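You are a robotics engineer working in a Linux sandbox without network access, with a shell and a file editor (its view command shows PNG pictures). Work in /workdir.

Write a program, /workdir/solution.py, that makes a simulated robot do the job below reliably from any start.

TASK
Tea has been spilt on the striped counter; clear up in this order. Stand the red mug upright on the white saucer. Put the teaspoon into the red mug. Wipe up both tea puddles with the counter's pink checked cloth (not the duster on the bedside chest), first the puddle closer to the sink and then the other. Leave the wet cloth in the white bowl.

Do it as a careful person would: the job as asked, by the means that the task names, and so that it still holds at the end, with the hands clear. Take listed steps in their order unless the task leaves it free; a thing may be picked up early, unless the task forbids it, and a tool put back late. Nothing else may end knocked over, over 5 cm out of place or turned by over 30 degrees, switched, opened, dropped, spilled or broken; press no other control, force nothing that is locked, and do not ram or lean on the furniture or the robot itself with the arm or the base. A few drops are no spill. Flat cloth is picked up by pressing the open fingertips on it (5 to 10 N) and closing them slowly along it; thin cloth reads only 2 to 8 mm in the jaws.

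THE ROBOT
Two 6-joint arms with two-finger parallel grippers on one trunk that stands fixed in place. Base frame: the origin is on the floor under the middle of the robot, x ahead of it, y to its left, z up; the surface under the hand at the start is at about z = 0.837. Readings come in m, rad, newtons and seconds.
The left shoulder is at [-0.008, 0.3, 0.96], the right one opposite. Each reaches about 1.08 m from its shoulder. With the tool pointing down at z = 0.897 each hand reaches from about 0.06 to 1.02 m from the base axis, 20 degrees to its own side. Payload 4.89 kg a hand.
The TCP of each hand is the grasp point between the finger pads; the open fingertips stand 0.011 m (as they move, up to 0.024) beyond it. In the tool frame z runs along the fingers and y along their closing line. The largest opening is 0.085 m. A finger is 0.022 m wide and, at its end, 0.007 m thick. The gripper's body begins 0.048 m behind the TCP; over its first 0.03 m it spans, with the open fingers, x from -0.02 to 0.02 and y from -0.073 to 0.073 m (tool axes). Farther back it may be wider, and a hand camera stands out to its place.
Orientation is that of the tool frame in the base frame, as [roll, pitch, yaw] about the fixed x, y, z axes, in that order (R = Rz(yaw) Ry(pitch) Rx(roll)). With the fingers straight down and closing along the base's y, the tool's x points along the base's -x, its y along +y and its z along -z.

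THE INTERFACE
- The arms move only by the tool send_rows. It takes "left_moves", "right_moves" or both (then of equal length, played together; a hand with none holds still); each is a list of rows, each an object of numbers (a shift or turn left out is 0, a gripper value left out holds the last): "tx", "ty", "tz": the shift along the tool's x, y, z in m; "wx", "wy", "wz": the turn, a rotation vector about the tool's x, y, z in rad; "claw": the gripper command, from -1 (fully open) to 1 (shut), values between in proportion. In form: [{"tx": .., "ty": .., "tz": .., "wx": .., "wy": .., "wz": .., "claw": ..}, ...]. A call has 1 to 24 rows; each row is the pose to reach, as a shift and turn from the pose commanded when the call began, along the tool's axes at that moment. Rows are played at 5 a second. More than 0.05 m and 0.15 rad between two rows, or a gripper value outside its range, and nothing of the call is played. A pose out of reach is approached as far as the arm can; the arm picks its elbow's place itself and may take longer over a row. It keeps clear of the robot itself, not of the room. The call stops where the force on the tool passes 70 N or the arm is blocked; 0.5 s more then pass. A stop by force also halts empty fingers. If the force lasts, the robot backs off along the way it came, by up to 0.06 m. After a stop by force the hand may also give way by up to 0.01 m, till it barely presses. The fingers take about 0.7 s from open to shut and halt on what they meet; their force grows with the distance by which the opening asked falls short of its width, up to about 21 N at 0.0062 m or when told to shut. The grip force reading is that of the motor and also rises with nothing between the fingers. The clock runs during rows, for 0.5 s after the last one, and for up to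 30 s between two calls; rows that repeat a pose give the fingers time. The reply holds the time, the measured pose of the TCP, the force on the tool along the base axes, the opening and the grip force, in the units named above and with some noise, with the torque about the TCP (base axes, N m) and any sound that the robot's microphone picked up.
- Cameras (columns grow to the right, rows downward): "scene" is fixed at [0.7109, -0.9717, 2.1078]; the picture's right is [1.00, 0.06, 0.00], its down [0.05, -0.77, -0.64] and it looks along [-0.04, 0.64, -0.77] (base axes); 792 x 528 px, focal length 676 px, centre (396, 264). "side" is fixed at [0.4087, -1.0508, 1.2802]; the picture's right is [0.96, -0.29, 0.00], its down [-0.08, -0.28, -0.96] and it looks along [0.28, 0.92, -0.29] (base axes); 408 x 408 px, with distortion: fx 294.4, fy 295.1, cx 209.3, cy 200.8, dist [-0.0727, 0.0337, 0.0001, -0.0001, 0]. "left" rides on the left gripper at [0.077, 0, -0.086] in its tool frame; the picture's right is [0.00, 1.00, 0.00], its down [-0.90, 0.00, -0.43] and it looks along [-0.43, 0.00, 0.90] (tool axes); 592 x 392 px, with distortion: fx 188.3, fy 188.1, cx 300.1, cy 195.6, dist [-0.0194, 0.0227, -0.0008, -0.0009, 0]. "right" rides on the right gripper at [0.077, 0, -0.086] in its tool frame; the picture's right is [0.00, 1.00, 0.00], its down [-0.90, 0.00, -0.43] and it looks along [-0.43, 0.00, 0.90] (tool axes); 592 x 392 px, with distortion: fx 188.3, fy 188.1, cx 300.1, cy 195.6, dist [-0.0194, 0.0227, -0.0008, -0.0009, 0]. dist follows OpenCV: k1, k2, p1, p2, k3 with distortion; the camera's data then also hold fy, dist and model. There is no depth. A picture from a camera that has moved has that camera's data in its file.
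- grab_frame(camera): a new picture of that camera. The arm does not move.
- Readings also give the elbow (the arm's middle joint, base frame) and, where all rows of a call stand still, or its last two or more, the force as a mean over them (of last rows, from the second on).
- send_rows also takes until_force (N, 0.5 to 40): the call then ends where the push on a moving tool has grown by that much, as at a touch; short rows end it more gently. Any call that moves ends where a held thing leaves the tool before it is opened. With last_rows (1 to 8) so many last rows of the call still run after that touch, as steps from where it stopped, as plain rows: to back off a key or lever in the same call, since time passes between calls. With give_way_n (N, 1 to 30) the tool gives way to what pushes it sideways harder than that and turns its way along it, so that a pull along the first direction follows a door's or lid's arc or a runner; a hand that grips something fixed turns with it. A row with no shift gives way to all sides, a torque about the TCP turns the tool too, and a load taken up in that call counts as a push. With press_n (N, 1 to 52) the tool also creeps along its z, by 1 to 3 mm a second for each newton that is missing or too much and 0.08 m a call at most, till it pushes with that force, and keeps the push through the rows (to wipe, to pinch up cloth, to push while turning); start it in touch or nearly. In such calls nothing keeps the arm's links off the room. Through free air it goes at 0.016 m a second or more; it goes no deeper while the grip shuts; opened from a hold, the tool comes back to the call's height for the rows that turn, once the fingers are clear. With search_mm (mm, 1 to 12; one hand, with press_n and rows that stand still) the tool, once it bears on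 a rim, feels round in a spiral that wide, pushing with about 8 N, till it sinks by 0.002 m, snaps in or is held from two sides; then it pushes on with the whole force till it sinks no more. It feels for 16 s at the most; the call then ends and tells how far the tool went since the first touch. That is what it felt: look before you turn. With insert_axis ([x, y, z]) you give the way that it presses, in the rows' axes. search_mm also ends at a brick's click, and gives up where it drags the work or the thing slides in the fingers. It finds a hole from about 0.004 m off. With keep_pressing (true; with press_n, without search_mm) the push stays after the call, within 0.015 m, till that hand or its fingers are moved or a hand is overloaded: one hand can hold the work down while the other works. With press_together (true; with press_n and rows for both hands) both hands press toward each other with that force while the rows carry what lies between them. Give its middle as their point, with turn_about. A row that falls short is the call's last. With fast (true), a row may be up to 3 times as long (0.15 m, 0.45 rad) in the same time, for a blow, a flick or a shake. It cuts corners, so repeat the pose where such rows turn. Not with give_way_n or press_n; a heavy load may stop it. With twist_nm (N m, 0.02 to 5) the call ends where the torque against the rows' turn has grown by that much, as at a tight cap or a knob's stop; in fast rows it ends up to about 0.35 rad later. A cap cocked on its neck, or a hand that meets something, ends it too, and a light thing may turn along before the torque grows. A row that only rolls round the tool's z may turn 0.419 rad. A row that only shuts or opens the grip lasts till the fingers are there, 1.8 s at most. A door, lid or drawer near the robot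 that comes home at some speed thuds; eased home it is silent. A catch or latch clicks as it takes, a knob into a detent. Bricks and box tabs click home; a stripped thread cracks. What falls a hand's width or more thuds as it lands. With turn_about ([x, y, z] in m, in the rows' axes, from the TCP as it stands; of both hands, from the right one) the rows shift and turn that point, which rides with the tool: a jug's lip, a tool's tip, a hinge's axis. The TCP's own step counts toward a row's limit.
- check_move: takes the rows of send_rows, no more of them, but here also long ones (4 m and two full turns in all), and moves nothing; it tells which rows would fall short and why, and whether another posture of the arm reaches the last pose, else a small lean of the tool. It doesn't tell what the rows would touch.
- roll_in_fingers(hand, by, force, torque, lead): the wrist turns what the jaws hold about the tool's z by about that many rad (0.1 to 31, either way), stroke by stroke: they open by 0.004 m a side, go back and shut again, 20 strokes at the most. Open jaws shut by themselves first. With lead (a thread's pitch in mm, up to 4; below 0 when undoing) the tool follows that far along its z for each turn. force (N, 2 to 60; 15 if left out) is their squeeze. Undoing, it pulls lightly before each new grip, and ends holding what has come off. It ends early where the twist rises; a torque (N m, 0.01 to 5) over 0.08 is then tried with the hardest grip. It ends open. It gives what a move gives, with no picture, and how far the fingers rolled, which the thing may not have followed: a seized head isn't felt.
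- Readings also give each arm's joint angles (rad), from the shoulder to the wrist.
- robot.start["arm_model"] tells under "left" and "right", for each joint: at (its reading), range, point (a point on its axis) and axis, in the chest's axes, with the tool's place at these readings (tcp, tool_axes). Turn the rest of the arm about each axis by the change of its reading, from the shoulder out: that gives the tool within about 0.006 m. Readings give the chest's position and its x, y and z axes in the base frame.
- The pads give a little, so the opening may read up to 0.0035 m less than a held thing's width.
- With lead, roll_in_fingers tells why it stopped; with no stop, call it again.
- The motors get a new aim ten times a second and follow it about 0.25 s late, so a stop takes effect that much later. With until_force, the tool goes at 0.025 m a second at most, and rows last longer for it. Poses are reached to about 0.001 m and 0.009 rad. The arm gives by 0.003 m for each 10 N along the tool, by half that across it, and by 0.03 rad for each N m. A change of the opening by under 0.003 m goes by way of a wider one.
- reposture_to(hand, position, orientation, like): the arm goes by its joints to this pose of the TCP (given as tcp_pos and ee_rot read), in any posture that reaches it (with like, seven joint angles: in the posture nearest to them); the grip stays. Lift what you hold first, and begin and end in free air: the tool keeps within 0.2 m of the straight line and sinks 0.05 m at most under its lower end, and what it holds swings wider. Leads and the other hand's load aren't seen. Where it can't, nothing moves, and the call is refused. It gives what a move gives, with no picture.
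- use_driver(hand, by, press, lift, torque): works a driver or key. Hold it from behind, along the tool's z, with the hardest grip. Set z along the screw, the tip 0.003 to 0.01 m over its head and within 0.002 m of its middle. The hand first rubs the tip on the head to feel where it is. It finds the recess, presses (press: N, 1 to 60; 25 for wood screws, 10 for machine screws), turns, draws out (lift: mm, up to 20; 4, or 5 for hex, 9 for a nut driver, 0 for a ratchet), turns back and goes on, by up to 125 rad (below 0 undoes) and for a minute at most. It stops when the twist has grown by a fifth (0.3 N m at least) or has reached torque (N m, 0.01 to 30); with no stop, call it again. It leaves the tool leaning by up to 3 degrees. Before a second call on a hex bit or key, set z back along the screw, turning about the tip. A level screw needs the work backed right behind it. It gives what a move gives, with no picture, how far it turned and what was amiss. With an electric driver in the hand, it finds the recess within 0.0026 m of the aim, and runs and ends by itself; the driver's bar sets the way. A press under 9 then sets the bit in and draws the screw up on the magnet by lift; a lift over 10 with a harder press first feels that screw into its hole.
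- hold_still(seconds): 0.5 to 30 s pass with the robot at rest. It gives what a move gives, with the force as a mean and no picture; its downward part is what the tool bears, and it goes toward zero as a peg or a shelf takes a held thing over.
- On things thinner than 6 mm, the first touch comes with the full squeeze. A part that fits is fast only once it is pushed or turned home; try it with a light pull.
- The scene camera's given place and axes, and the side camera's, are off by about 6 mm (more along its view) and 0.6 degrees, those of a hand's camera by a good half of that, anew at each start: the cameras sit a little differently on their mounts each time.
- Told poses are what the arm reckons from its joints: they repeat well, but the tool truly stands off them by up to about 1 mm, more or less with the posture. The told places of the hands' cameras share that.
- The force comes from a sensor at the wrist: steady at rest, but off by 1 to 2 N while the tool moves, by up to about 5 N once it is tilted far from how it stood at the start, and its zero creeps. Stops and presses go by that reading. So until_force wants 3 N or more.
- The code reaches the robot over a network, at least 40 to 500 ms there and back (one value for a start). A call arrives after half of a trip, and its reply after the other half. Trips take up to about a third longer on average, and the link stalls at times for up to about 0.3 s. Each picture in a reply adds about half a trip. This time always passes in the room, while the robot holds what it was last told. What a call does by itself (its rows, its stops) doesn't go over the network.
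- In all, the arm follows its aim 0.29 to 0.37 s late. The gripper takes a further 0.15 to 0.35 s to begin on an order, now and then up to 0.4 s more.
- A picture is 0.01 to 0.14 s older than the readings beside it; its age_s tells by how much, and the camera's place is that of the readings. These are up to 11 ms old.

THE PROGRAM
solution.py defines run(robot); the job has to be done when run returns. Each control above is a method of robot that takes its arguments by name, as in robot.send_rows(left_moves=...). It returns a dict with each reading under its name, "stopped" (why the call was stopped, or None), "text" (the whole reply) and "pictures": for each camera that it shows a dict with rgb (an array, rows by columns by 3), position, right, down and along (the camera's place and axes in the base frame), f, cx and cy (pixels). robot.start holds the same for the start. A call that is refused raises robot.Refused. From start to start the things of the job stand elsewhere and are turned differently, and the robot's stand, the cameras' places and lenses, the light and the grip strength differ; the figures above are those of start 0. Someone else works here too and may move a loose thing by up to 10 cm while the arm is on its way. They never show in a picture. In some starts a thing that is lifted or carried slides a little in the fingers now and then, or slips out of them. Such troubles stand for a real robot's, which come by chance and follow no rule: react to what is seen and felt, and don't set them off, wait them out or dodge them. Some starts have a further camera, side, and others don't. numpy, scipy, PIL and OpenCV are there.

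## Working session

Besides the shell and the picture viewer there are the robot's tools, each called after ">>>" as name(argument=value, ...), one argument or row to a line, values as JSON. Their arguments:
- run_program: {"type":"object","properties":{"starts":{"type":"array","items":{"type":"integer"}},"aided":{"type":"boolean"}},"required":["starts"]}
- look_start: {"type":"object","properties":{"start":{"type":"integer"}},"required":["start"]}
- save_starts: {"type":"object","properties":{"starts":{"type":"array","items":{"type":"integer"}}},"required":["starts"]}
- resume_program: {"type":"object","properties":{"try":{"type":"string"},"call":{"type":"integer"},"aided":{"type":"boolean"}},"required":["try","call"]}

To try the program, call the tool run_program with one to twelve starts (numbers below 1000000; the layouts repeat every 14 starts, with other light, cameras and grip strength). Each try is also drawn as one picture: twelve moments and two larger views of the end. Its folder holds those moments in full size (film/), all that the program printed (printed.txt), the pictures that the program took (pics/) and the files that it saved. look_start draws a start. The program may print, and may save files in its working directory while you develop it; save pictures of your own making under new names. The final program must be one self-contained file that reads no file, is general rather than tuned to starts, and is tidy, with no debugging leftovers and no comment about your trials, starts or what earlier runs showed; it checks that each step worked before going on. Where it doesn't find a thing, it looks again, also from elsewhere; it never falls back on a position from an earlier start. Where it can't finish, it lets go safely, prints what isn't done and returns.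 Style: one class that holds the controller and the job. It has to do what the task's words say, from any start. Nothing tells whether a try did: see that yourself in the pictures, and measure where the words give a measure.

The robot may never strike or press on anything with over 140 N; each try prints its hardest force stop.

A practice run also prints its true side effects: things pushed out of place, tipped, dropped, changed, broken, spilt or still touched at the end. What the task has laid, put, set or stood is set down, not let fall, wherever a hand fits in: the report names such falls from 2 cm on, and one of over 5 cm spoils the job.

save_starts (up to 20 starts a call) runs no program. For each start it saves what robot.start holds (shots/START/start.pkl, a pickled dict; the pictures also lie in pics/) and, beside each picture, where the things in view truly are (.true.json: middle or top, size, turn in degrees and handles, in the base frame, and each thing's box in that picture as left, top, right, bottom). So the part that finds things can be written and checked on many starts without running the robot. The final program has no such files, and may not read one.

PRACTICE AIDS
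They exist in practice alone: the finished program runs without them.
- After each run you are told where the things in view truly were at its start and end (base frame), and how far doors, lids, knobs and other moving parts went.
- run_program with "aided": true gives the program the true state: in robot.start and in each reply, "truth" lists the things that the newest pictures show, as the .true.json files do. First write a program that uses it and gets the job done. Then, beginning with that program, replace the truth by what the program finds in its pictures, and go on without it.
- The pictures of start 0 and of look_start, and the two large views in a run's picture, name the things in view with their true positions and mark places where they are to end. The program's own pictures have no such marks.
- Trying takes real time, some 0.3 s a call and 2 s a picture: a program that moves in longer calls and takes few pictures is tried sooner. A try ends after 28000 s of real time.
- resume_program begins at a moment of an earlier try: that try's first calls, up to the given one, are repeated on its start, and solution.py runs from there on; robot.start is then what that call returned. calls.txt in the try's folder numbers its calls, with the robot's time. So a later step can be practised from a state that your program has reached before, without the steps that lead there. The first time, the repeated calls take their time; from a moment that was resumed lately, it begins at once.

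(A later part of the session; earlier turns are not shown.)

```bash
cd /workdir; cat src/c_things.py
```

```text
def spoon_shape():
    """The spoon's outline [side, handle or bowl, point] as (along towards the bowl, across, up)."""
    along = np.linspace(-0.067, 0.018, 20)
    handle = np.stack([along, np.interp(along, [-0.07, -0.045, 0.0], [0.0028, 0.0034, 0.0024]),
                       np.interp(along, [-0.07, 0.01], [0.003, 0.01])], -1)
    angle = np.linspace(0.07, 2.75, 20)
    bowl = np.stack([0.0472 + 0.0228 * np.cos(angle), 0.0142 * np.sin(angle) * (1 - 0.1 * np.cos(angle)),
                     np.full_like(angle, 0.011)], -1)
    return np.array([handle, bowl]) * np.array([[1, 1, 1], [1, -1, 1]])[:, None, None]


def lying_spoon(places, points):
    """Points of the spoon's own frame, for spoons lying at these (x, y, heading of the bowl)."""
    axes = np.stack([heading(places[:, 2]), heading(places[:, 2] + np.pi / 2), np.tile(UP, (len(places), 1))], 1)
    return (at_height(places, 0.0)[:, None] + points.reshape(-1, 3) @ axes).reshape((-1,) + points.shape)


def steel_signs(pic, grid):
    """Top-view layers: edge direction (two), edge strength, light, greyness, and being unlike the counter."""
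    top = sample(pic["tone"], project(pic, grid))
    light, (red, green, blue) = blur(top[..., 1], 0.8), np.moveaxis(blur(top, 1.5), -1, 0)
    edge = (np.gradient(light, axis=0) + 1j * np.gradient(light, axis=1)) ** 2
    edge /= np.nan_to_num(np.abs(edge)) + 2 * np.median(np.append(np.abs(edge)[np.isfinite(edge)], 0.001)) + 1e-6
    unlike = np.maximum(np.abs(red - green) - 0.1, -1.25 - green)
    return np.dstack([edge.real, edge.imag, np.abs(edge), np.clip(light, -1.2, 0.3),
                      np.clip(blue - 1.05 * green, -0.03, 0.12), np.clip(10 * unlike, 0, 1)])


def seen_mean(values, axis):
    """Mean of the seen values, drawn towards 0 where under half of them are seen."""
    return np.nansum(values, axis) / np.maximum(np.isfinite(values).sum(axis), values.shape[axis] / 2)


def spoon_like_places(edges, grid, cell, shape, normals):
    """The places where the edge directions best follow both sides of a spoon's handle and bowl."""
    margin, bins = int(0.075 / cell), 12
    facing = [blur(np.nan_to_num(edges @ heading(2 * np.pi * k / bins)[:2]), 0.8) for k in range(bins)]
    angles, scores = np.radians(np.arange(0, 360, 3.0)), []
    for angle in angles:
        shifts = np.rint(lying_spoon(np.array([[0, 0, angle]]), shape)[0, ..., :2] / cell).astype(int)
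        layers = np.rint((normals + angle) / np.pi * bins).astype(int) % bins
        sums = np.array([sum(facing[k][margin + i:i - margin:2, margin + j:j - margin:2]
                             for (i, j), k in zip(shifts[part], layers[part])) for part in np.ndindex(2, 2)])
        scores.append(sums.min(0) + sums.mean(0))
    scores, centres = np.array(scores), grid[margin:-margin:2, margin:-margin:2]
    return [[*centres[i, j, :2], angles[scores[:, i, j].argmax()]] for i, j in peaks(scores.max(0), 7, 25)]


def find_spoon(pics, near, within):
    """The lying teaspoon: (x, y, heading of its bowl), or None.  Less proof is asked where it is expected."""
    cell = 0.00125
    grid = plane_grid(near, np.add(within, 0.08), cell, 0.009)
    signs, views = np.zeros((2,) + grid.shape[:2] + (6,), np.float32)
    for layers in (steel_signs(pic, grid) for pic in pics):
        signs += np.nan_to_num(layers)
        views += np.isfinite(layers)
    signs /= np.maximum(views, len(pics) / 2)
    signs[signs[..., 2] == 0] = np.nan
    shape = spoon_shape()
    tangents = np.gradient(shape, axis=2)
    normals = np.arctan2(tangents[..., 1], tangents[..., 0]) + np.pi / 2
    probes = np.array([shape, shape * [1, 0.5, 1], shape + np.sign(shape) * [0, 0.008, 0]])

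    def merit(places):
        values = sample(signs, (lying_spoon(places, probes) - grid[0, 0])[..., 1::-1] / cell)
        double = 2 * (places[:, 2, None, None, None, None] + normals)
        values[..., 0] = values[..., 0] * np.cos(double) + values[..., 1] * np.sin(double)
        outline, inside, outside = seen_mean(values, 4).reshape(len(places), 3, 4, -1).transpose(1, 3, 2, 0)
        aligned, darker, greyer = outline[0], outside[3] - inside[3], inside[4] - outside[4]
        return (0.65 * aligned.mean(0) + 0.4 * aligned.min(0) + 3.5 * greyer.min(0) + 2.5 * greyer[::2].mean(0)
                + 0.35 * darker.min(0) + 0.4 * outside[2].min(0) - 0.3 * outside[5].max(0))

    nudges = np.array(list(itertools.product((-1, 0, 1), repeat=3))) * [1, 1, 20]
    expected = [near] if len(near) == 3 else []
    places = np.array(expected + spoon_like_places(signs[..., :2], grid, cell, shape, normals))
    for step in (0.003, 0.002, 0.0015, 0.001, 0.0005):
        tried = places[:, None] + step * nudges
        merits = merit(tried.reshape(-1, 3)).reshape(len(places), -1)
        places = tried[np.arange(len(places)), merits.argmax(1)]
    needed = np.where(bool(expected) & (norm(places[:, :2] - near[:2]) < 0.015), 0.42, 0.55 + 0.17 / len(pics))
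    surplus = merits.max(1) - needed
    return places[surplus.argmax()] if surplus.max() > 0 else None


def patches(mask):
    """The mask's connected patches, the largest first."""
    labels, _ = ndimage.label(mask)
    return [labels == 1 + label for label in np.argsort(-np.bincount(labels.ravel())[1:])[:8]]


def fringe(patch):
    """A narrow band round the patch."""
    return ndimage.binary_dilation(patch, iterations=7) & ~ndimage.binary_dilation(patch, iterations=3)


def tea_stain(tone):
    """About 0.19 on tea and 0 on clean counter, lit or shaded; NaN on everything else."""
    red, green, blue = np.moveaxis(tone, -1, 0)
    stain = green - blue + 0.06 * green
    return np.where((green > -1.3) & (np.abs(red - green - 0.04) < 0.11) & (np.abs(stain - 0.1) < 0.22), stain, np.nan)


def pink(tone):
    """Pixels of checked cloth."""
    red, green, blue = np.moveaxis(tone, -1, 0)
    return (red - green > 0.12) & (blue - green > 0.33 * (red - green)) & (red > blue) & (red > -1.5)


def top_view(pic, grid):
    return sample(blur(pic["tone"], 0.8), project(pic, grid))


def nearest(sightings):
    """Of (distance, what was seen) pairs, what was seen from nearest; None if there are none."""
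    return min(sightings, key=lambda sighting: sighting[0])[1] if sightings else None


def find_puddles(pics, near, within):
    """The points of each of the two puddles, from the nearest picture that shows both whole, or None."""
    cell = 0.003
    grid, sightings = plane_grid(near, within, cell), []
    for pic in pics:
        stain = tea_stain(top_view(pic, grid))
        puddles = [grid[patch][:, :2] for patch in patches(ndimage.binary_opening(stain > 0.09))
                   if patch.sum() * cell ** 2 > 0.001 and np.mean(stain[fringe(patch)] < 0.07) > 0.8]
        if len(puddles) >= 2:
            distance = max(norm(at_height(points.mean(0), 0.0) - pic["position"]) for points in puddles[:2])
            sightings.append((distance, puddles[:2]))
    return nearest(sightings)


def tea_left(pic, puddle):
    """The points in and round a puddle's place where tea still shows, or that are out of sight."""
    grid = plane_grid(puddle.mean(0), 0.12, 0.003)
    top = sample(blur(pic["tone"], 1.5), project(pic, grid))
    stain, light = tea_stain(top), top[..., 1]
    distance = cdist(grid.reshape(-1, 3)[:, :2], puddle).min(1).reshape(stain.shape)
    dry = np.isfinite(stain) & (distance > 0.01)
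    require(dry.sum() > 100, "the counter round the puddle is not to be seen")
    stain -= np.polyval(np.polyfit(light[dry], stain[dry], 1), light)
    stripes = np.minimum(np.median(np.nan_to_num(stain), axis=1, keepdims=True), 0.03)
    unseen = ndimage.binary_opening(np.isnan(stain) & (distance < 0.003), iterations=3)
    return grid[((stain - stripes > 0.05) & (distance < 0.04)) | unseen][:, :2]


def cloth_in_bowl(pic, bowl):
    """True if a view from above shows the cloth, and nearly all of it within the bowl's rim."""
    grid = plane_grid(bowl, 0.12, 0.003, BOWL_HEIGHT)
    from_middle = norm(grid[pink(top_view(pic, grid))][:, :2] - bowl)
    return len(from_middle) > 300 and np.mean(from_middle < DISH_RADIUS) > 0.9


def find_cloth(pics, near, within):
    """The points of the pink cloth that has the counter round it (the duster has not), or None."""
    cell = 0.003
    grid, sightings = plane_grid(near, np.add(within, 0.1), cell, 0.015), []
    for pic in pics:
        top = top_view(pic, grid)
        counter = (np.abs(tea_stain(top)) < 0.25) & (top[..., 1] > -0.9)
        for patch in patches(ndimage.binary_closing(pink(top), iterations=3)):
            band = fringe(patch)
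            if patch.sum() * cell ** 2 > 0.005 and counter[band].mean() > 0.45 and np.isfinite(top[band]).mean() > 0.9:
                sightings.append((norm(grid[patch].mean(0) - pic["position"]), grid[patch][:, :2]))
    return nearest(sightings)


def find_sink(pics, near, within):
    """Opposite corners of the sink, a large dark grey patch, from the view most nearly above it, or None."""
    cell = 0.005
    grid, sightings = plane_grid(near, within, cell), []
    for pic in pics:
        top = top_view(pic, grid)
        grey = ndimage.binary_closing((top[..., 1] < -0.45) & (np.ptp(top, axis=-1) < 0.2), iterations=2)
        for patch in patches(ndimage.binary_opening(grey, np.ones((21, 21)))):
            if patch.sum() * cell ** 2 > 0.06 and np.mean(top[patch][:, 1] < -0.8) > 0.4:
                corners = np.percentile(grid[patch][:, :2], (0.5, 99.5), axis=0)
                sightings.append((norm(grid[patch].mean(0) - pic["position"]), corners))
    return nearest(sightings)


def change_in_mug(before, after, mug):
    """The share of the mug's opening that differs between two pictures taken from one place."""
    grid = plane_grid(mug, 0.05, 0.001, mug[3] + MUG_HEIGHT)
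    old, new = (np.nan_to_num(top_view(pic, grid)[..., 1]) for pic in (before, after))
    inside = norm(grid[..., :2] - mug[:2]) < MUG_RADIUS - 0.008
    new -= np.median((new - old)[inside])
    excess = np.maximum(new - ndimage.maximum_filter(old, 7), ndimage.minimum_filter(old, 7) - new)
    return np.mean(excess[inside] > 0.1)


def find_bottles(pics):
    """Balls round whatever stands tall and is green, blue or yellow in every view that shows it."""
    points = np.concatenate([plane_grid(pics[0]["position"], 0.45, 0.01, height).reshape(-1, 3)
                             for height in np.arange(0.03, 0.3, 0.01)])
    red, green, blue = np.array([top_view(pic, points) for pic in pics]).T
    gaudy = (green > -1.8) & ((green - red > 0.3) | ((green - blue > 0.7) & (red - green < 0.4)))
    points = points[(gaudy | np.isnan(green)).all(1) & (gaudy.sum(1) >= 2)]
    return balls(np.unique(np.round(points / 0.025), axis=0) * 0.025, 0.025)
```

```bash
cd /workdir; sed -n 1,290p src/d_job.py
```

```text
# ---------------------------------------------------------------------------------- the job

class TeaCleanup:
    """The arms' controller and the job.  A step that goes wrong raises RuntimeError and is tried again."""

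    def __init__(self, robot):
        self.robot = robot
        self.state = robot.start
        self.mount = {}
        self.seen = {}
        self.bottles = np.zeros((0, 4))
        self.load = {hand: np.zeros((0, 4)) for hand in SIDE}
        self.taken = {}
        self.surveys = 0
        self.empty_mug = None

    # ------------------------------------------------------------------------------ moving

    def pose(self, hand):
        axes = Rotation.from_euler("xyz", self.state[f"{hand}_ee_rot"]).as_matrix()
        joints = self.state[f"{hand}_joint angles"]
        wound = SIDE[hand] * (joints[6] - joints[0])
        yaw = wound + wrap(np.arctan2(-axes[0, 1], axes[1, 1]) - wound)
        return poses_at(self.state[f"{hand}_tcp_pos"], yaw, np.arctan2(-axes[2, 0], -axes[2, 2]))

    def opening(self, hand):
        return max(self.state[f"{hand}_opening"], 0.0)

    def play(self, hand, poses, opening=None, **options):
        """Sends the hand through the poses, a row each.  True if it stopped at the touch asked for."""
        for first in range(0, len(poses), 24):
            part = slice(first, first + 24)
            axes = Rotation.from_euler("xyz", self.state[f"{hand}_ee_rot"]).as_matrix()
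            columns = [(poses[part, :3] - self.state[f"{hand}_tcp_pos"]) @ axes,
                       Rotation.from_matrix(axes.T @ tool_axes(poses[part])).as_rotvec()]
            if opening is not None:
                columns.append(np.clip(1 - 2 * np.broadcast_to(opening, len(poses))[part] / FULL_OPENING, -1, 1))
            rows = [dict(zip(("tx", "ty", "tz", "wx", "wy", "wz", "claw"), row))
                    for row in np.column_stack(columns).tolist()]
            self.state = self.robot.send_rows(**{f"{hand}_moves": rows}, **options)
            if self.state["stopped"]:
                require("as much as was asked" in self.state["stopped"], self.state["stopped"])
                return True
        return False

    def move(self, hand, *goals, speed=0.23, wait=0, **options):
        """Goes in straight lines through the goals and waits there for so many rows."""
        poses = [self.pose(hand)]
        for goal in goals:
            way = goal - poses[-1]
            rows = int(np.ceil(max(norm(way[:3]) / (0.2 * speed), norm(way[3:]) / 0.13)))
            poses.extend(np.linspace(poses[-1], goal, rows + 1)[1:])
        return self.play(hand, np.array(poses[1:] + poses[-1:] * wait or poses), **options)

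    def touch(self, hand, goal, force):
        """Creeps towards the goal.  True if something was met on the way."""
        return self.move(hand, goal, speed=0.04, until_force=force)

    def obstacles(self, hand, ignore=()):
        """Balls round the other hand, at rest, and round what is known to stand on the counter."""
        resting = OUTLOOKS[OTHER[hand]][0]
        found = [self.bottles, arm_shape(OTHER[hand], resting)[0], placed(resting, FINGER_BALLS)]
        ring = heading(np.radians(np.arange(0, 360, 20)))
        for name, radius, height, thickness in (("saucer", 0.064, 0.008, 0.012), ("bowl", 0.063, 0.056, 0.012),
                                                ("bowl", 0.04, 0.025, 0.025), ("mug", 0.035, 0.05, 0.038),
                                                ("mug", 0.03, 0.11, 0.03)):
            if name in self.seen and name not in ignore:
                found.append(balls(at_height(self.seen[name], height) + radius * ring, thickness))
        return np.concatenate(found)

    def strain(self, hand, ways, ignore=(), carried=np.zeros((0, 4))):
        """For each way (a run of poses): 0 if easy, 1 or more if beyond the arm or into something."""
        shape, limits = arm_shape(hand, ways)
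        shape = np.concatenate([shape, placed(ways, carried)], -2)
        room = gaps(shape, self.obstacles(hand, ignore))
        return np.maximum(limits, 1 - room / 0.04).max(1)

    def travel(self, hand, goal, lowest=1.0, ignore=(), **options):
        """Goes to the goal, rising as far as needed to pass over what stands in between."""
        self.rest(OTHER[hand])
        heights = np.arange(lowest, 1.2, 0.02)
        start, end = (raised(pose, np.maximum(heights - pose[2], 0)) for pose in (self.pose(hand), goal))
        carried = np.concatenate([FINGER_BALLS, self.load[hand]])
        best = np.argmin(self.strain(hand, between(start, end, steps=20), ignore, carried) ** 2 + 3 * heights)
        self.move(hand, start[best], end[best], goal, **options)

    def rest(self, hand):
        """Takes the hand up and out of the way."""
        pose, home = self.pose(hand), OUTLOOKS[hand][0]
        if norm(pose - home) > 0.05:
            self.move(hand, raised(pose, max(1.06 - pose[2], 0)), raised((pose + home) / 2, 0.03), home,
                      opening=FULL_OPENING)

    def take(self, hand, name, load):
        """Shuts the fingers on the thing, which these balls stand for from now on."""
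        self.move(hand, opening=0.0, wait=2)
        pose = self.pose(hand)
        self.taken[hand] = name, self.seen.pop(name), pose
        self.load[hand] = balls((load[:, :3] - pose[:3]) @ tool_axes(pose), load[:, 3])
        firm = self.holds(hand) and self.state[f"{hand}_grip_force"] > 8
        require(firm, f"the fingers have no firm hold on the {name}")

    def holds(self, hand):
        return len(self.load[hand]) > 0 and self.opening(hand) > 0.0008

    def release(self, hand, opening, rise=0.07):
        self.move(hand, opening=np.linspace(min(self.opening(hand), opening), opening, 4), wait=4)
        self.load[hand] = np.zeros((0, 4))
        self.move(hand, raised(self.pose(hand), rise), speed=0.1)

    def let_go(self):
        """Sets held things down where they were taken, notes where lost ones fell, and lifts low hands clear."""
        for hand in SIDE:
            if len(self.load[hand]):
                name, place, pose = self.taken[hand]
                if self.holds(hand):
                    self.travel(hand, raised(pose, 0.03), lowest=0.9, speed=0.15)
                    self.touch(hand, pose, 3)
                carried = (self.pose(hand) - pose)[:2]
                self.seen[name] = place.copy()
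                self.seen[name][..., :2] += unit(carried) * max(norm(carried) - OVERRUN, 0)
            if len(self.load[hand]) or self.pose(hand)[2] < 0.96:
                self.release(hand, max(self.opening(hand), 0.04))

    # ------------------------------------------------------------------------------ looking

    def look(self, hand):
        frame = self.robot.grab_frame(camera=hand)["pictures"][hand]
        return remounted(prepared(frame, self.opening(hand)), self.mount.get(hand, np.zeros(6)))

    def find(self, name, pics, near, within):
        """Looks for the thing in the pictures and notes where it is.  True if they show it."""
        finders = {"mug": lambda *where: find_mug(*where, self.seen.get("saucer")),
                   "saucer": lambda *where: find_dish(*where, SAUCER_HEIGHT),
                   "bowl": lambda *where: find_dish(*where, BOWL_HEIGHT),
                   "spoon": find_spoon, "cloth": find_cloth, "sink": find_sink, "puddles": find_puddles}
        found = finders[name](pics, near, within)
        if found is not None:
            self.seen[name] = found
        return found is not None

    def survey(self, *names):
        """Looks over the whole counter, each time from other places; the first time also sets the cameras right."""
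        self.let_go()
        pics, aside = [], (0.0, 0.07, -0.07)[self.surveys % 3]
        self.surveys += 1
        for hand in SIDE:
            views = []
            for pose in [OUTLOOKS[hand][0], *(OUTLOOKS[hand][1:] + [0, aside, 0, 0, 0])]:
                self.travel(hand, pose, wait=1, opening=FULL_OPENING)
                views.append(self.look(hand))
            if hand not in self.mount:
                self.mount[hand] = mount_error(views)
                views = [remounted(view, self.mount[hand]) for view in views]
                self.bottles = np.concatenate([self.bottles, find_bottles(views)])
            pics += views
        return all([self.find(name, pics, *WORKSPACE) for name in names])

    def where(self, name):
        require(name in self.seen or self.survey(name), f"no sight of the {name}")
        return self.seen[name]

    def view(self, hand, target, slant, distance, turn):
        """A close picture of the point, from as nearly this slant and this yaw as the arm finds easy."""
        yaw, lean = combinations(np.arange(-1.6, 1.7, 0.2), slant - 0.25 + np.arange(0, 0.8, 0.05))
        sight = tool_axes(poses_at(target, yaw, lean + 0.25))[..., 2]
        poses = poses_at(target - distance * sight, yaw, lean)
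        poses[:, :3] -= from_tool(poses, CAMERA_PLACE)
        best = easiest(self.strain(hand, poses[:, None]), lean + 0.3 * np.abs(yaw - turn), "a view")
        self.travel(hand, poses[best], wait=1, opening=FULL_OPENING)
        return self.look(hand)

    def middle(self, name):
        return np.atleast_2d(self.seen[name])[:, :2].mean(0)

    def from_sink(self, points):
        return norm(points - np.clip(points, *self.seen["sink"]))

    def locate(self, hand, name):
        """Where the thing is now: looks closely where it was, from other sides, then everywhere."""
        height, slant, distance = (0.05, 0.7, 0.26) if name == "mug" else (0.0, 0.3, 0.29)
        for _ in range(2):
            self.where(name)
            for turn in (0.0, -SIDE[hand], 0.6 * SIDE[hand]):
                expected = self.middle(name)
                pic = self.view(hand, at_height(expected, height), slant, distance, turn)
                if self.find(name, [pic], expected, 0.14) and norm(self.middle(name) - expected) < 0.03:
                    return self.seen[name]
            del self.seen[name]
        raise RuntimeError(f"no close sight of the {name}")

    def find_under(self, hand, name, within, ahead):
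        """How far the thing under the hand has moved.  Looks again from higher up, going so much ahead as it rises."""
        expected, pose = self.seen.pop(name), self.pose(hand)
        for rise in (0.0, 0.06, 0.11):
            if rise:
                self.move(hand, pose + rise * np.append(UP + ahead * heading(pose[3]), (0, 0)), wait=1)
            if self.find(name, [self.look(hand)], expected, within):
                return self.seen[name] - expected
        raise RuntimeError(f"the {name} is no longer under the hand")

    def look_beside(self, hand, target):
        """A picture of the point, past what the hand holds, which is kept away from the sink."""
        pose = self.pose(hand)
        aside, yaw = combinations((-0.145, 0.145), np.arange(-0.9, 1.0, 0.3))
        poses = poses_at(target, yaw, pose[4])
        poses[:, :3] -= from_tool(poses, np.outer(aside, [0, 1, 0]) + [0.075, 0, 0.15])
        cost = norm(poses - pose) + 5 * np.maximum(0.1 - self.from_sink(poses[:, :2]), 0)
        best = easiest(self.strain(hand, poses[:, None], (), self.load[hand]), cost, "a view")
        self.travel(hand, poses[best], lowest=0.92, speed=0.17, wait=1)
        return self.look(hand)

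    def carry_over(self, hand, dish, height, offset, carry):
        """Has carry bring the loaded hand to this offset from the dish, and sees whether that has been moved."""
        for _ in range(4):
            place = self.seen[dish]
            carry(offset + np.append(place, (0, 0, 0)))
            if not (self.find(dish, [self.look(hand)], place, 0.13)
                    or self.find(dish, [self.look_beside(hand, at_height(place, height))], place, 0.13)):
                del self.seen[dish]
                raise RuntimeError(f"the {dish} is no longer under the hand")
            if norm(self.seen[dish] - place) < 0.01:
                break
        self.move(hand, offset + np.append(self.seen[dish], (0, 0, 0)), speed=0.15)

    # ------------------------------------------------------------------------------ the mug

    def mug_grasp(self, hand, mug, saucer):
        """A pinch on the mug's rim, clear of its handle, and the yaw at which to set it on the saucer."""
        yaws = np.arange(-1.8, 1.9, 0.2)
        yaw, side, lean, end_yaw = combinations(yaws, (-1, 1), np.arange(0, 1.0, 0.1), yaws)

        def pinch(foot, turned):
            rim = foot + MUG_HEIGHT * UP + (MUG_RADIUS - MUG_WALL / 2) * heading(turned + side * np.pi / 2)
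            poses = poses_at(rim - 0.015 * np.cos(lean)[:, None] * UP, turned, lean)
            poses[:, :3] -= from_tool(poses, [0, 0, 0.009])
            return poses

        grasps, ends = pinch(at_height(mug, 0.0), yaw), pinch(at_height(saucer, SAUCER_WELL), end_yaw)
        ways = np.concatenate([raised(grasps, 0.06)[:, None], between(grasps, ends, steps=8)], 1)
        from_handle = np.abs(wrap(yaw + side * np.pi / 2 - mug[2]))
        cost = 2 * lean + 0.2 * np.abs(yaw) + 0.1 * np.abs(end_yaw - yaw) + 8 * np.maximum(1.3 - from_handle, 0) ** 2
        best = easiest(self.strain(hand, ways, ("mug", "saucer")), cost, "the mug")
        return grasps[best], end_yaw[best]

    def take_mug(self, hand, saucer):
        """Grips the mug by its rim; gives the yaw at which to set it down."""
        for _ in range(4):
            mug = self.seen["mug"]
            grasp, end_yaw = self.mug_grasp(hand, mug, saucer)
            grasp = raised(grasp, mug[3])
            self.travel(hand, raised(grasp, 0.06), opening=0.04, wait=1, ignore=("mug",))
            if norm(self.find_under(hand, "mug", 0.14, -0.7)[:2]) < 0.008:
                break
        else:
            raise RuntimeError("the views of the mug do not agree")
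        self.move(hand, raised(grasp, 0.04))
        require(not self.touch(hand, grasp, 4), "a finger met the mug's rim")
        self.take(hand, "mug", balls(at_height([mug], mug[3] + MUG_HEIGHT / 2), MUG_HEIGHT / 2))
        require(self.opening(hand) < 0.02, "the fingers did not close on the mug's wall")
        return end_yaw

    def carry_mug(self, hand, goal, gripped):
        """Carries the mug in short legs, and stands it down once it no longer hangs as in the picture of the grip."""
        start = self.pose(hand)
        for pose in np.linspace(start, goal, 2 + int(norm((goal - start)[:2]) / 0.04)):
            self.move(hand, pose, speed=0.1)
            require(self.holds(hand), "the mug has slipped out")
            if red_overlap(gripped, self.look(hand)) < 0.73:
                self.touch(hand, raised(pose, -0.042), 3)
                self.seen["mug"] = np.append(placed(pose, self.load[hand])[0, :2], (0, 0))
                self.release(hand, 0.04)
                raise RuntimeError("the mug has slid in the fingers")

    def mug_is_on(self, hand):
        pic = self.view(hand, at_height(self.where("saucer"), 0.05), 0.7, 0.26, 0.0)
        self.find("saucer", [pic], self.seen["saucer"], 0.12)
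        saucer = self.seen["saucer"]
        return self.find("mug", [pic], saucer, 0.05) and norm(self.middle("mug") - saucer) < MUG_PLAY

    def mug_onto_saucer(self):
        hand = "right"
        self.let_go()
        saucer = self.seen["saucer"] if "saucer" in self.seen else self.locate(hand, "saucer")
        if norm(self.locate(hand, "mug")[:2] - saucer) < MUG_PLAY and self.mug_is_on(hand):
            return
        yaw = self.take_mug(hand, saucer)
        gripped = self.look(hand)
        self.move(hand, raised(self.pose(hand), 0.04), speed=0.06)
        pose = poses_at(at_height((0, 0), SAUCER_WELL + MUG_HEIGHT / 2), yaw, self.pose(hand)[4])
```

```bash
cd /workdir; sed -n 290,500p src/d_job.py; cat dev/build.sh dev/tail.py dev/onlymug.py dev/load.py dev/ed.py dev/lg.sh; ls runs | tail -12
```

```text
        pose = poses_at(at_height((0, 0), SAUCER_WELL + MUG_HEIGHT / 2), yaw, self.pose(hand)[4])
        pose[:3] -= from_tool(pose, self.load[hand][0, :3])
        self.carry_over(hand, "saucer", SAUCER_HEIGHT, raised(pose, 0.032),
                        lambda goal: self.carry_mug(hand, goal, gripped))
        require(self.holds(hand), "the mug has slipped out")
        require(self.touch(hand, raised(self.pose(hand), -0.038), 3), "the saucer is not under the mug")
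        self.release(hand, 0.04)
        self.seen["mug"] = np.append(self.seen["saucer"], (0, SAUCER_WELL))
        require(self.mug_is_on(hand), "the mug is not seen on the saucer")

    # ------------------------------------------------------------------------------ the spoon

    def spoon_plan(self, hand, spoon, mug):
        """Cost and poses for viewing the spoon, taking it by its neck and tipping it bowl down into the mug."""
        yaw, lean, pitch, end_yaw = combinations(spoon[2] + np.pi * np.arange(-3, 3), np.arange(0.1, 0.85, 0.1),
                                                 (1.1, 1.25), np.arange(-3.6, 3.7, 0.2))
        way = np.sign(np.cos(yaw - spoon[2]))
        overs = poses_at(at_height(spoon, 0.075) + (0.06 + 0.02 * way)[:, None] * heading(yaw), yaw, 0.15 * way - 0.15)
        # A hand that ends nearly level cannot dip into the mug, so it holds the spoon farther back.
        neck = at_height(spoon, 0.0) - np.outer(0.003 + 0.05 * np.maximum(pitch - lean - 0.6, 0), heading(spoon[2]))
        tip = at_height(spoon, 0.009) + SPOON_LENGTH / 2 * heading(spoon[2])
        grasps = poses_at(neck, yaw, way * lean)
        grasps[:, :3] -= from_tool(grasps, np.outer(way, [0.011, 0, 0]) + [0, 0, fingertip_reach(0.0)])
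        floor = at_height(mug, SAUCER_WELL + MUG_FLOOR) + 0.014 * way[:, None] * heading(end_yaw)
        ends = poses_at(floor, end_yaw, way * (lean - pitch))
        ends[:, :3] -= from_tool(ends, ((tip - grasps[:, :3])[:, None] @ tool_axes(grasps))[:, 0])
        strain = np.maximum(self.strain(hand, between(grasps, overs, raised(grasps, 0.15), steps=3)),
                            self.strain(hand, between(ends, raised(ends, 0.11), steps=2), ("mug",)))
        cost = np.abs(lean - 0.7) - 2 * pitch + 0.5 * (way > 0) + 0.1 * np.abs(end_yaw - yaw) + 2 * strain ** 2
        best = np.argmin(np.where(strain < 1, cost, np.inf))
        return (cost[best] if strain[best] < 1 else np.inf), overs[best], grasps[best], ends[best]

    def take_spoon(self):
        """Lifts the spoon; gives the hand that has it and that hand's pose for leaving it in the mug."""
        spoon = self.where("spoon")
        for _ in range(4):
            plans = {hand: self.spoon_plan(hand, spoon, self.seen["mug"]) for hand in SIDE}
            hand = min(SIDE, key=lambda hand: plans[hand][0] + 0.3 * norm(self.pose(hand)[:2] - spoon[:2]))
            cost, over, grasp, end = plans[hand]
            if np.isinf(cost):
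                del self.seen["spoon"]
                raise RuntimeError("the spoon is out of reach")
            self.travel(hand, over, lowest=over[2], opening=0.035, wait=1)
            shift = self.find_under(hand, "spoon", 0.11, 0.7)
            spoon = self.seen["spoon"]
            if norm(shift[:2]) < 0.015 and abs(wrap(shift[2])) < 0.2:
                break
        else:
            raise RuntimeError("the views of the spoon do not agree")
        grasp[:2] += shift[:2]
        self.move(hand, raised(grasp, 0.03), raised(grasp, 0.015), speed=0.12)
        require(self.touch(hand, raised(grasp, -0.008), 3), "the fingers did not reach the counter")
        self.move(hand, raised(self.pose(hand), 0.002))
        length = np.outer(np.linspace(0.5, -0.5, 6), [SPOON_LENGTH, 0, 0]) + 0.009 * UP
        self.take(hand, "spoon", balls(lying_spoon(spoon[None], length)[0], 0.014))
        require(self.opening(hand) < 0.015, "the fingers did not close on the spoon's neck")
        self.move(hand, raised(self.pose(hand), 0.035), speed=0.06)
        require(self.holds(hand), "the spoon did not come up with the fingers")
        return hand, end

    def spoon_is_in(self):
        """True once the inside of the mug looks different from how it did at the first call."""
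        if self.empty_mug is None:
            self.empty_mug = self.view("right", at_height(self.seen["mug"], 0.08), 0.2, 0.22, 0.0), self.pose("right")
            return False
        before, pose = self.empty_mug
        self.travel("right", pose, opening=FULL_OPENING, wait=1)
        return change_in_mug(before, self.look("right"), self.seen["mug"]) > 0.012

    def spoon_into_mug(self):
        self.let_go()
        if self.spoon_is_in():
            return
        hand, end = self.take_spoon()
        mug, pose = self.middle("mug"), self.pose(hand)
        beside = poses_at(at_height(mug + 0.21 * unit(pose[:2] - mug), pose[2] - COUNTER_Z), end[3], pose[4])
        self.travel(hand, beside, lowest=pose[2], speed=0.15)
        along = unit(from_tool(end, self.load[hand][0, :3] - self.load[hand][-1, :3]) * [1, 1, 0])
        above = raised(end, 0.11) - np.append(0.01 * along, (0, 0))
        self.move(hand, raised(beside, 1.04 - beside[2]), above, speed=0.15, wait=1)
        if self.find("mug", [self.look(hand)], mug, 0.13) and norm(self.middle("mug") - mug) > 0.005:
            shift = np.append(self.middle("mug") - mug, (0, 0, 0))
            self.move(hand, above + shift, speed=0.1)
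            end += shift
        require(self.holds(hand), "the spoon has slipped out")
        self.touch(hand, end, 3)
        require(self.pose(hand)[2] < end[2] + 0.03, "the spoon met the mug's rim")
        self.release(hand, 0.022, 0.09)
        require(self.spoon_is_in(), "the spoon is not seen in the mug")

    # ------------------------------------------------------------------------------ the cloth

    def take_cloth(self, hand):
        """Pinches the cloth up near its middle, where there is counter and not sink under it."""
        if self.holds(hand):
            return
        self.let_go()
        for _ in range(4):
            cloth = self.locate(hand, "cloth")
            spot = cloth[np.argmin(norm(cloth - cloth.mean(0)) + 3 * np.maximum(0.04 - self.from_sink(cloth), 0))]
            yaw, lean = combinations(np.arange(-1.6, 1.7, 0.2), (0.0, 0.1, 0.2))
            grasps = poses_at(at_height(spot, 0.02), yaw, lean)
            grasp = grasps[easiest(self.strain(hand, grasps[:, None]), np.abs(yaw) + 5 * lean, "the cloth")]
            self.travel(hand, raised(grasp, 0.07), opening=FULL_OPENING)
            pic = self.look(hand)
            under = at_height(cloth[norm(cloth - spot) < 0.04], 0.015)
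            if pink(sample(blur(pic["whole_tone"], 3.0), project(pic, under))).mean() > 0.7:
                break
        else:
            raise RuntimeError("the cloth is no longer under the hand")
        require(self.touch(hand, raised(grasp, -0.02), 6), "the fingers did not reach the cloth")
        self.move(hand, opening=np.linspace(0.08, 0, 20), wait=20, press_n=8)
        closing = heading(grasp[3] + np.pi / 2)[:2]
        gathered = cloth[::25] - 0.3 * np.outer((cloth[::25] - spot) @ closing, closing)
        self.take(hand, "cloth", balls(at_height(gathered, 0.01), 0.012))
        self.move(hand, raised(self.pose(hand), 0.045), speed=0.08)
        require(self.holds(hand), "the cloth did not come up with the fingers")

    def strokes(self, hand, wet):
        """Poses that rub the cloth to and fro over these points, clear of what stands near."""
        pattern = np.array([[-1, 1], [-1, -1], [1, -1], [1, 1], [0, 1.25], [0, -1.25]])
        plans = []
        for yaw, lean in itertools.product(np.arange(-2.4, 1.7, 0.2), (0.0, 0.1, 0.2, 0.3)):
            axes = np.array([heading(yaw), heading(yaw + np.pi / 2)])[:, :2]
            low, high = np.percentile(wet @ axes.T, (0, 100), axis=0)
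            corners = pattern * np.maximum((high - low) / 2 + [-0.025, 0.01], [0.005, 0.03]) + (low + high) / 2
            poses = poses_at(at_height(corners @ axes, 0.035), yaw, lean)
            poses[:, :2] -= from_tool(poses, self.load[hand][:, :3].mean(0) * [0.7, 0.7, 0])[:, :2]
            plans.append(poses)
        plans = np.array(plans)
        room = gaps(placed(plans, self.load[hand]), self.obstacles(hand)).min(1)
        cost = 0.3 * np.abs(plans[:, 0, 3] - self.pose(hand)[3]) + 4 * plans[:, 0, 4] + 40 * np.maximum(0.015 - room, 0)
        return plans[easiest(self.strain(hand, plans), cost, "the puddle")]

    def wipe(self, order):
        """Wipes the puddle nearest the sink (0) or the other (1) until no tea shows there."""
        hand = "left"
        wet = puddle = sorted(self.where("puddles"), key=lambda points: self.from_sink(points).mean())[order]
        self.take_cloth(hand)
        for rounds in range(6):
            strokes = self.strokes(hand, wet)
            self.travel(hand, raised(strokes[0], 0.02), lowest=0.91)
            require(self.touch(hand, raised(strokes[0], -0.02), 4), "the cloth did not reach the counter")
            strokes[:, 2] = self.pose(hand)[2]
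            self.move(hand, *strokes[1:], speed=0.08, press_n=8)
            wet = tea_left(self.look_beside(hand, at_height(puddle.mean(0), 0.0)), puddle)
            require(self.holds(hand), "the cloth has slipped out")
            if len(wet) <= 0.007 * rounds * len(puddle):
                return
        raise RuntimeError("tea is still showing")

    def cloth_into_bowl(self):
        hand = "left"
        self.where("bowl")
        self.take_cloth(hand)
        pose = poses_at(at_height((0, 0), BOWL_HEIGHT + 0.06), self.pose(hand)[3], 0.0)
        pose[:2] -= from_tool(pose, self.load[hand][:, :3].mean(0))[:2]
        self.carry_over(hand, "bowl", BOWL_HEIGHT, pose,
                        lambda goal: self.travel(hand, goal, goal[2], ("bowl",), speed=0.15, wait=1))
        self.touch(hand, raised(self.pose(hand), -0.08), 4)
        self.release(hand, 0.06, 0.09)
        pic = self.view(hand, at_height(self.seen["bowl"], 0.05), 0.0, 0.27, pose[3])
        require(cloth_in_bowl(pic, self.seen["bowl"]), "the cloth is not seen in the bowl")

    # ------------------------------------------------------------------------------ the whole job

    def look_over(self):
        self.survey("saucer", "mug", "spoon", "bowl", "cloth", "sink", "puddles")
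        self.where("sink")
        self.locate("right", "saucer")

    def withdraw(self):
        self.let_go()
        for hand in SIDE:
            self.rest(hand)

    def attempt(self, what, step):
        for _ in range(8):
            try:
                step()
                return True
            except (RuntimeError, self.robot.Refused) as trouble:
                print(f"Trying to {what}: {trouble}")
        return False

    def run(self):
        steps = [("look over the counter", self.look_over),
                 ("stand the mug on the saucer", self.mug_onto_saucer),
                 ("put the spoon into the mug", self.spoon_into_mug),
                 ("wipe the puddle nearer the sink", lambda: self.wipe(0)),
                 ("wipe the other puddle", lambda: self.wipe(1)),
                 ("leave the cloth in the bowl", self.cloth_into_bowl),
                 ("see the mug still on the saucer", lambda: self.mug_is_on("right") or self.mug_onto_saucer())]
        while steps and self.attempt(*steps[0]):
            steps.pop(0)
        self.attempt("take the hands away", self.withdraw)
        print("Not done: " + "; ".join(what for what, _ in steps) if steps else "All done.")


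def run(robot):
    TeaCleanup(robot).run()
#!/bin/bash
cd /workdir
cat src/a_head.py src/b_vision.py src/c_things.py src/d_job.py > solution.py
[ "$1" != final ] && cat dev/tail.py $1 >> solution.py
python3 -c "import ast;ast.parse(open('solution.py').read())" && wc -l solution.py


# ---- development logging
np.set_printoptions(suppress=True, precision=4, linewidth=200)
import builtins
def print(*a):
    with open("log.txt", "a") as f: builtins.print(*a, file=f)
    if str(a[0]).startswith(("Try", "Not", "All")): builtins.print(*[str(x)[:200] for x in a])
def _wrap():
    import sys, time
    K = TeaCleanup
    play, find, look = K.play, K.find, K.look
    last = {}
    def note(s, st):
        for t in st.get("truth", []) or []:
            n = t["name"]
            if n in ("mug", "saucer", "teaspoon", "cereal bowl", "checked cloth") and not (n == "mug" and t["centre"][1] < -0.5 and t["centre"][0] < 0.5):
                v = (t["centre"], t.get("yaw"), t.get("tilt"))
                if n not in last or norm(np.subtract(v[0], last[n][0])) > 0.0015: print("      TRUE", n, *v)
                last[n] = v
    def p(s, hand, poses, opening=None, **kw):
        f = sys._getframe(1); names = []
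        while f and f.f_code.co_name not in ("attempt", "run"): names.append(f.f_code.co_name); f = f.f_back
        try: return play(s, hand, poses, opening, **kw)
        finally:
            s.n = getattr(s, "n", 0) + (len(poses) + 23) // 24
            st = s.state
            print("#%d %.1f" % (s.n, st["clock"]), hand[0], "<".join(n for n in names[:4] if n not in ("move","play")), s.pose(hand), "err %.1f" % (1000 * norm(s.pose(hand)[:3] - poses[-1][:3])), "F", st[hand + "_force"], "T", st[hand + "_torque"], "o", st[hand + "_opening"], st[hand + "_grip_force"], kw or "", (st["stopped"] or "")[:150].replace("the force on the tool changed by as much as was asked", "touch"))
    def f(s, name, pics, near, within):
        ok = find(s, name, pics, near, within); v = s.seen.get(name) if ok else None
        e = ""
        if ok and name == "puddles": v = [(q.mean(0), len(q)) for q in v]
        elif ok and name != "sink":
            t = last.get({"spoon": "teaspoon", "bowl": "cereal bowl", "cloth": "checked cloth"}.get(name, name))
            if t:
                c = np.array(t[0][:2]) - (0.018 * heading(np.radians(t[1]))[:2] if name == "mug" else 0)
                e = "ERR %s" % np.round(1000 * (s.middle(name) - c), 1)
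                if name in ("mug", "spoon"): e += " %.0f deg" % np.degrees(wrap(v[2] - np.radians(t[1])))
            if name == "cloth": v = (v.mean(0), len(v))
        print("   find", name, v, e)
        return ok
    def l(s, hand):
        if not hasattr(s, "_g"):
            s._g = s.robot.grab_frame
        r = s._g(camera=hand); s.n = getattr(s, "n", 0) + 1
        print("#%d look" % s.n, hand); note(s, r)
        return remounted(prepared(r["pictures"][hand], s.opening(hand)), s.mount.get(hand, np.zeros(6)))
    def l2(s, hand):
        import pickle
        pic = l(s, hand)
        pickle.dump(dict(pic={k: v for k, v in pic.items() if "tone" not in k}, opening=s.opening(hand), pose=s.pose(hand), hand=hand, seen=dict(s.seen), load=s.load[hand], true=dict(last), mount=dict(s.mount), bottles=s.bottles,
                         by=[sys._getframe(k).f_code.co_name for k in (1, 2, 3)]), open("p%03d.pkl" % s.n, "wb"))
        return pic
    K.play, K.find, K.look = p, f, l2
_wrap()

def _log(name, text):
    f = globals()[name]
    def g(*a):
        r = f(*a); print(text(r, *a)); return r
    globals()[name] = g
_log("change_in_mug", lambda r, *a: "SHARE %.4f" % r)
_log("tea_left", lambda r, pic, puddle: "LEFT %d %d" % (len(r), len(puddle)))
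_log("cloth_in_bowl", lambda r, *a: "INBOWL %s" % r)
_log("red_overlap", lambda r, *a: "   IOU %.3f" % r)
TeaCleanup.spoon_into_mug = TeaCleanup.cloth_into_bowl = lambda s: None
TeaCleanup.wipe = lambda s, k: None
import sys,glob,pickle,time; sys.path.insert(0,'/workdir/dev')
from data import *; from sheet import sheet
exec(open('/workdir/src/a_head.py').read()+open('/workdir/src/b_vision.py').read()+''.join(open(f).read() for f in glob.glob('/workdir/src/c_*.py')))
np.set_printoptions(suppress=True,precision=3,linewidth=200)
import os; DBG=0
CAL=pickle.load(open('/workdir/dev/cal.pkl','rb')) if os.path.exists('/workdir/dev/cal.pkl') else {}
def prep(name,p,cal=True):
    s,cam,tag=name.split()
    pic=prepared(p,{'mughover':0.04,'spoonhover':0.035}.get(tag,0.085))
    return remounted(pic,CAL[int(s),cam]) if cal and (int(s),cam) in CAL else pic
def P(run,n):
    d=pickle.load(open(glob.glob('/workdir/runs/%s/p%03d.pkl'%(run,n))[0],'rb')); d['pic']=prepared(d['pic'],d['opening']); d['name']='%s #%d'%(run,n); return d
def allP(runs,by=None):
    for f in sorted(sum([glob.glob('/workdir/runs/%s/p*.pkl'%r) for r in runs.split()],[])):
        d=pickle.load(open(f,'rb'))
        if by is None or by(d):
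            d['pic']=prepared(d['pic'],d['opening']); d['name']='%s #%d'%(f.split('/')[-2].replace('_start','/'),int(f[-7:-4])); yield d
def tr(d,name):
    t=d['true'].get({"spoon": "teaspoon", "bowl": "cereal bowl", "cloth": "checked cloth"}.get(name, name))
    if t is None: return None
    a=np.radians(t[1] or 0); return np.r_[np.array(t[0][:2])-(0.018*heading(a)[:2] if name=='mug' else 0),a,t[0][2]]
import re
def sub(path,old,new,count=1):
    s=open(path).read()
    assert old in s,(path,old[:60])
    assert count!=1 or s.count(old)==1,(s.count(old),old[:60])
    open(path,'w').write(s.replace(old,new))
def func(path,name,new):
    """replace a top-level function or a method"""
    s=open(path).read()
    m=re.search(r'^( *)def %s\('%name,s,re.M); assert m,name
    ind=m.group(1)
    e=re.search(r'\n\n+(?= {0,%d}\S)'%len(ind),s[m.start():])
    end=m.start()+e.start() if e else len(s.rstrip('\n'))
    open(path,'w').write(s[:m.start()]+new.strip('\n')+s[end:])
V='/workdir/src/b_vision.py'; H='/workdir/src/a_head.py'; J='/workdir/src/d_job.py'; C='/workdir/src/c_things.py'
#!/bin/bash
# lg.sh run from to : compact log
awk -v a=${2:-0} -v b=${3:-999} '/^#/{n=substr($1,2)+0} n>=a&&n<=b' /workdir/runs/$1/log.txt | sed -E 's/ T \[[^]]*\]//; s/ err [0-9.]+//; s/; the commanded.*//; s/([0-9]\.[0-9]{3})[0-9]/\1/g; s/ +/ /g; s/stopped in row/row/' | cut -c1-${W:-170}
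017_start7557
017_start8670
017_start9783
018_start112
019_start112
020_start103
020_start111
020_start112
020_start15
020_start16
020_start26
020_start4
```

```bash
cd /workdir; for s in 4 15 16 26 103 111 112; do echo "== $s"; grep -B1 "IOU" runs/020_start$s/log.txt | grep -v '^--' | paste - - | awk '{printf "%s:%s ", $1, $NF}'; echo; done; cat dev/t_iou.py dev/t_q.py dev/t_slide.py dev/sheet.py
```

```text
== 4
TRUE:0.982 TRUE:0.985 TRUE:0.977 TRUE:0.871 TRUE:0.868 TRUE:0.869 TRUE:0.866 TRUE:0.859 TRUE:0.785 TRUE:0.774 TRUE:0.710 TRUE:0.911 TRUE:0.802 TRUE:0.735 TRUE:0.728 
== 15
TRUE:0.932 TRUE:0.912 TRUE:0.929 TRUE:0.923 TRUE:0.916 TRUE:0.900 TRUE:0.903 TRUE:0.908 TRUE:0.883 TRUE:0.890 TRUE:0.721 TRUE:0.827 TRUE:0.779 TRUE:0.734 TRUE:0.697 
== 16
TRUE:0.921 TRUE:0.920 TRUE:0.919 TRUE:0.918 TRUE:0.913 TRUE:0.921 TRUE:0.922 TRUE:0.917 TRUE:0.855 TRUE:0.857 TRUE:0.854 
== 26
TRUE:0.910 TRUE:0.916 TRUE:0.881 TRUE:0.886 TRUE:0.893 TRUE:0.699 TRUE:0.754 TRUE:0.671 TRUE:0.851 TRUE:0.851 TRUE:0.846 TRUE:0.884 
== 103
TRUE:0.946 TRUE:0.934 TRUE:0.931 TRUE:0.927 TRUE:0.926 TRUE:0.920 TRUE:0.931 TRUE:0.837 TRUE:0.731 TRUE:0.726 
== 111
TRUE:0.899 TRUE:0.911 TRUE:0.894 TRUE:0.795 TRUE:0.760 TRUE:0.727 
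== 112
TRUE:0.345 TRUE:0.961 TRUE:0.962 TRUE:0.954 TRUE:0.946 TRUE:0.948 TRUE:0.948 TRUE:0.946 TRUE:0.947 TRUE:0.945 TRUE:0.943 TRUE:0.933 TRUE:0.702 TRUE:0.862 TRUE:0.889 
from load import *
def m(d): return blur(redness(d['pic']['tone']),1.0)>0.85
D=list(allP('018*'))
for d in D[:-1]: a,b=m(D[0]),m(d); print(d['name'],a.sum(),b.sum(),(a&b).sum()/(a|b).sum())
# model: sensitivity
d=D[1]; pic=d['pic']; t=tr(d,'mug'); foot=np.r_[t[:2],t[3]-0.0475]
def model(foot,axis):
    o=project(pic,mug_outline(pic,foot[None],axis[None]))[0]
    z=np.zeros(pic['tone'].shape[:2],np.uint8); cv2.fillPoly(z,[cv2.convexHull(np.int32(o.reshape(-1,2)))],1); cv2.fillPoly(z,[np.int32(o[:16].reshape(-1,2))],0)
    return (z>0)&np.isfinite(pic['tone'][...,0])
a=model(foot,UP); tip=d['pose'][:3]-0.012*UP
for nm,sh,rv in (('down5',-.005*UP,0*UP),('down10',-.01*UP,0*UP),('down15',-.015*UP,0*UP),('roll5',0,-.087*heading(d['pose'][3])),('roll10',0,-.174*heading(d['pose'][3])),('pitch5',0,.087*heading(d['pose'][3]+1.57)),('pitch10',0,.174*heading(d['pose'][3]+1.57)),('pitch-10',0,-.174*heading(d['pose'][3]+1.57))):
    R=Rotation.from_rotvec(rv); b=model(tip+R.apply(foot-tip)+sh,R.apply(UP)); print(nm,(a&b).sum()/(a|b).sum())
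from load import *
from PIL import Image
L=[a.split(':') for a in sys.argv[1:]]
L=[(r,int(n)) for r,ns in L for n in ns.split(',')]
sheet([np.asarray(P(r,n)['pic']['rgb'],np.uint8) for r,n in L],'/tmp/q.png',3,0.8,['%s %d'%x for x in L])
from load import *
for d in allP(sys.argv[1],lambda d:len(d['load'])):
    b=placed(d['pose'],d['load'])[:,:3]
    if len(b)==6:
        t=d['true']['teaspoon']; a=b[0]-b[-1]
        print(d['name'],'spoon',np.round(1000*(np.array(t[0])-b.mean(0))),'tilt',t[2],'plan %.0f'%np.degrees(np.arcsin(-a[2]/norm(a))))
    elif len(b)==1:
        t=tr(d,'mug'); print(d['name'],'mug',np.round(1000*(np.r_[t[:2],t[3]]-b[0])),d['true']['mug'][2])
import sys
from PIL import Image, ImageDraw
def sheet(files,out,cols=3,scale=1.0,labels=None):
    ims=[Image.open(f).convert('RGB') if isinstance(f,str) else Image.fromarray(f) for f in files]
    w,h=int(max(i.width for i in ims)*scale),int(max(i.height for i in ims)*scale)
    S=Image.new('RGB',(w*cols,h*((len(ims)+cols-1)//cols)))
    for k,i in enumerate(ims):
        i=i.resize((int(i.width*scale),int(i.height*scale)),Image.LANCZOS)
        ImageDraw.Draw(i).text((3,3),str(labels[k]) if labels else (files[k] if isinstance(files[k],str) else str(k)),fill=(0,255,255))
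        S.paste(i,((k%cols)*w,(k//cols)*h))
    S.save(out)
if __name__=='__main__':
    sheet(sys.argv[4:],sys.argv[1],int(sys.argv[2]),float(sys.argv[3]))
```

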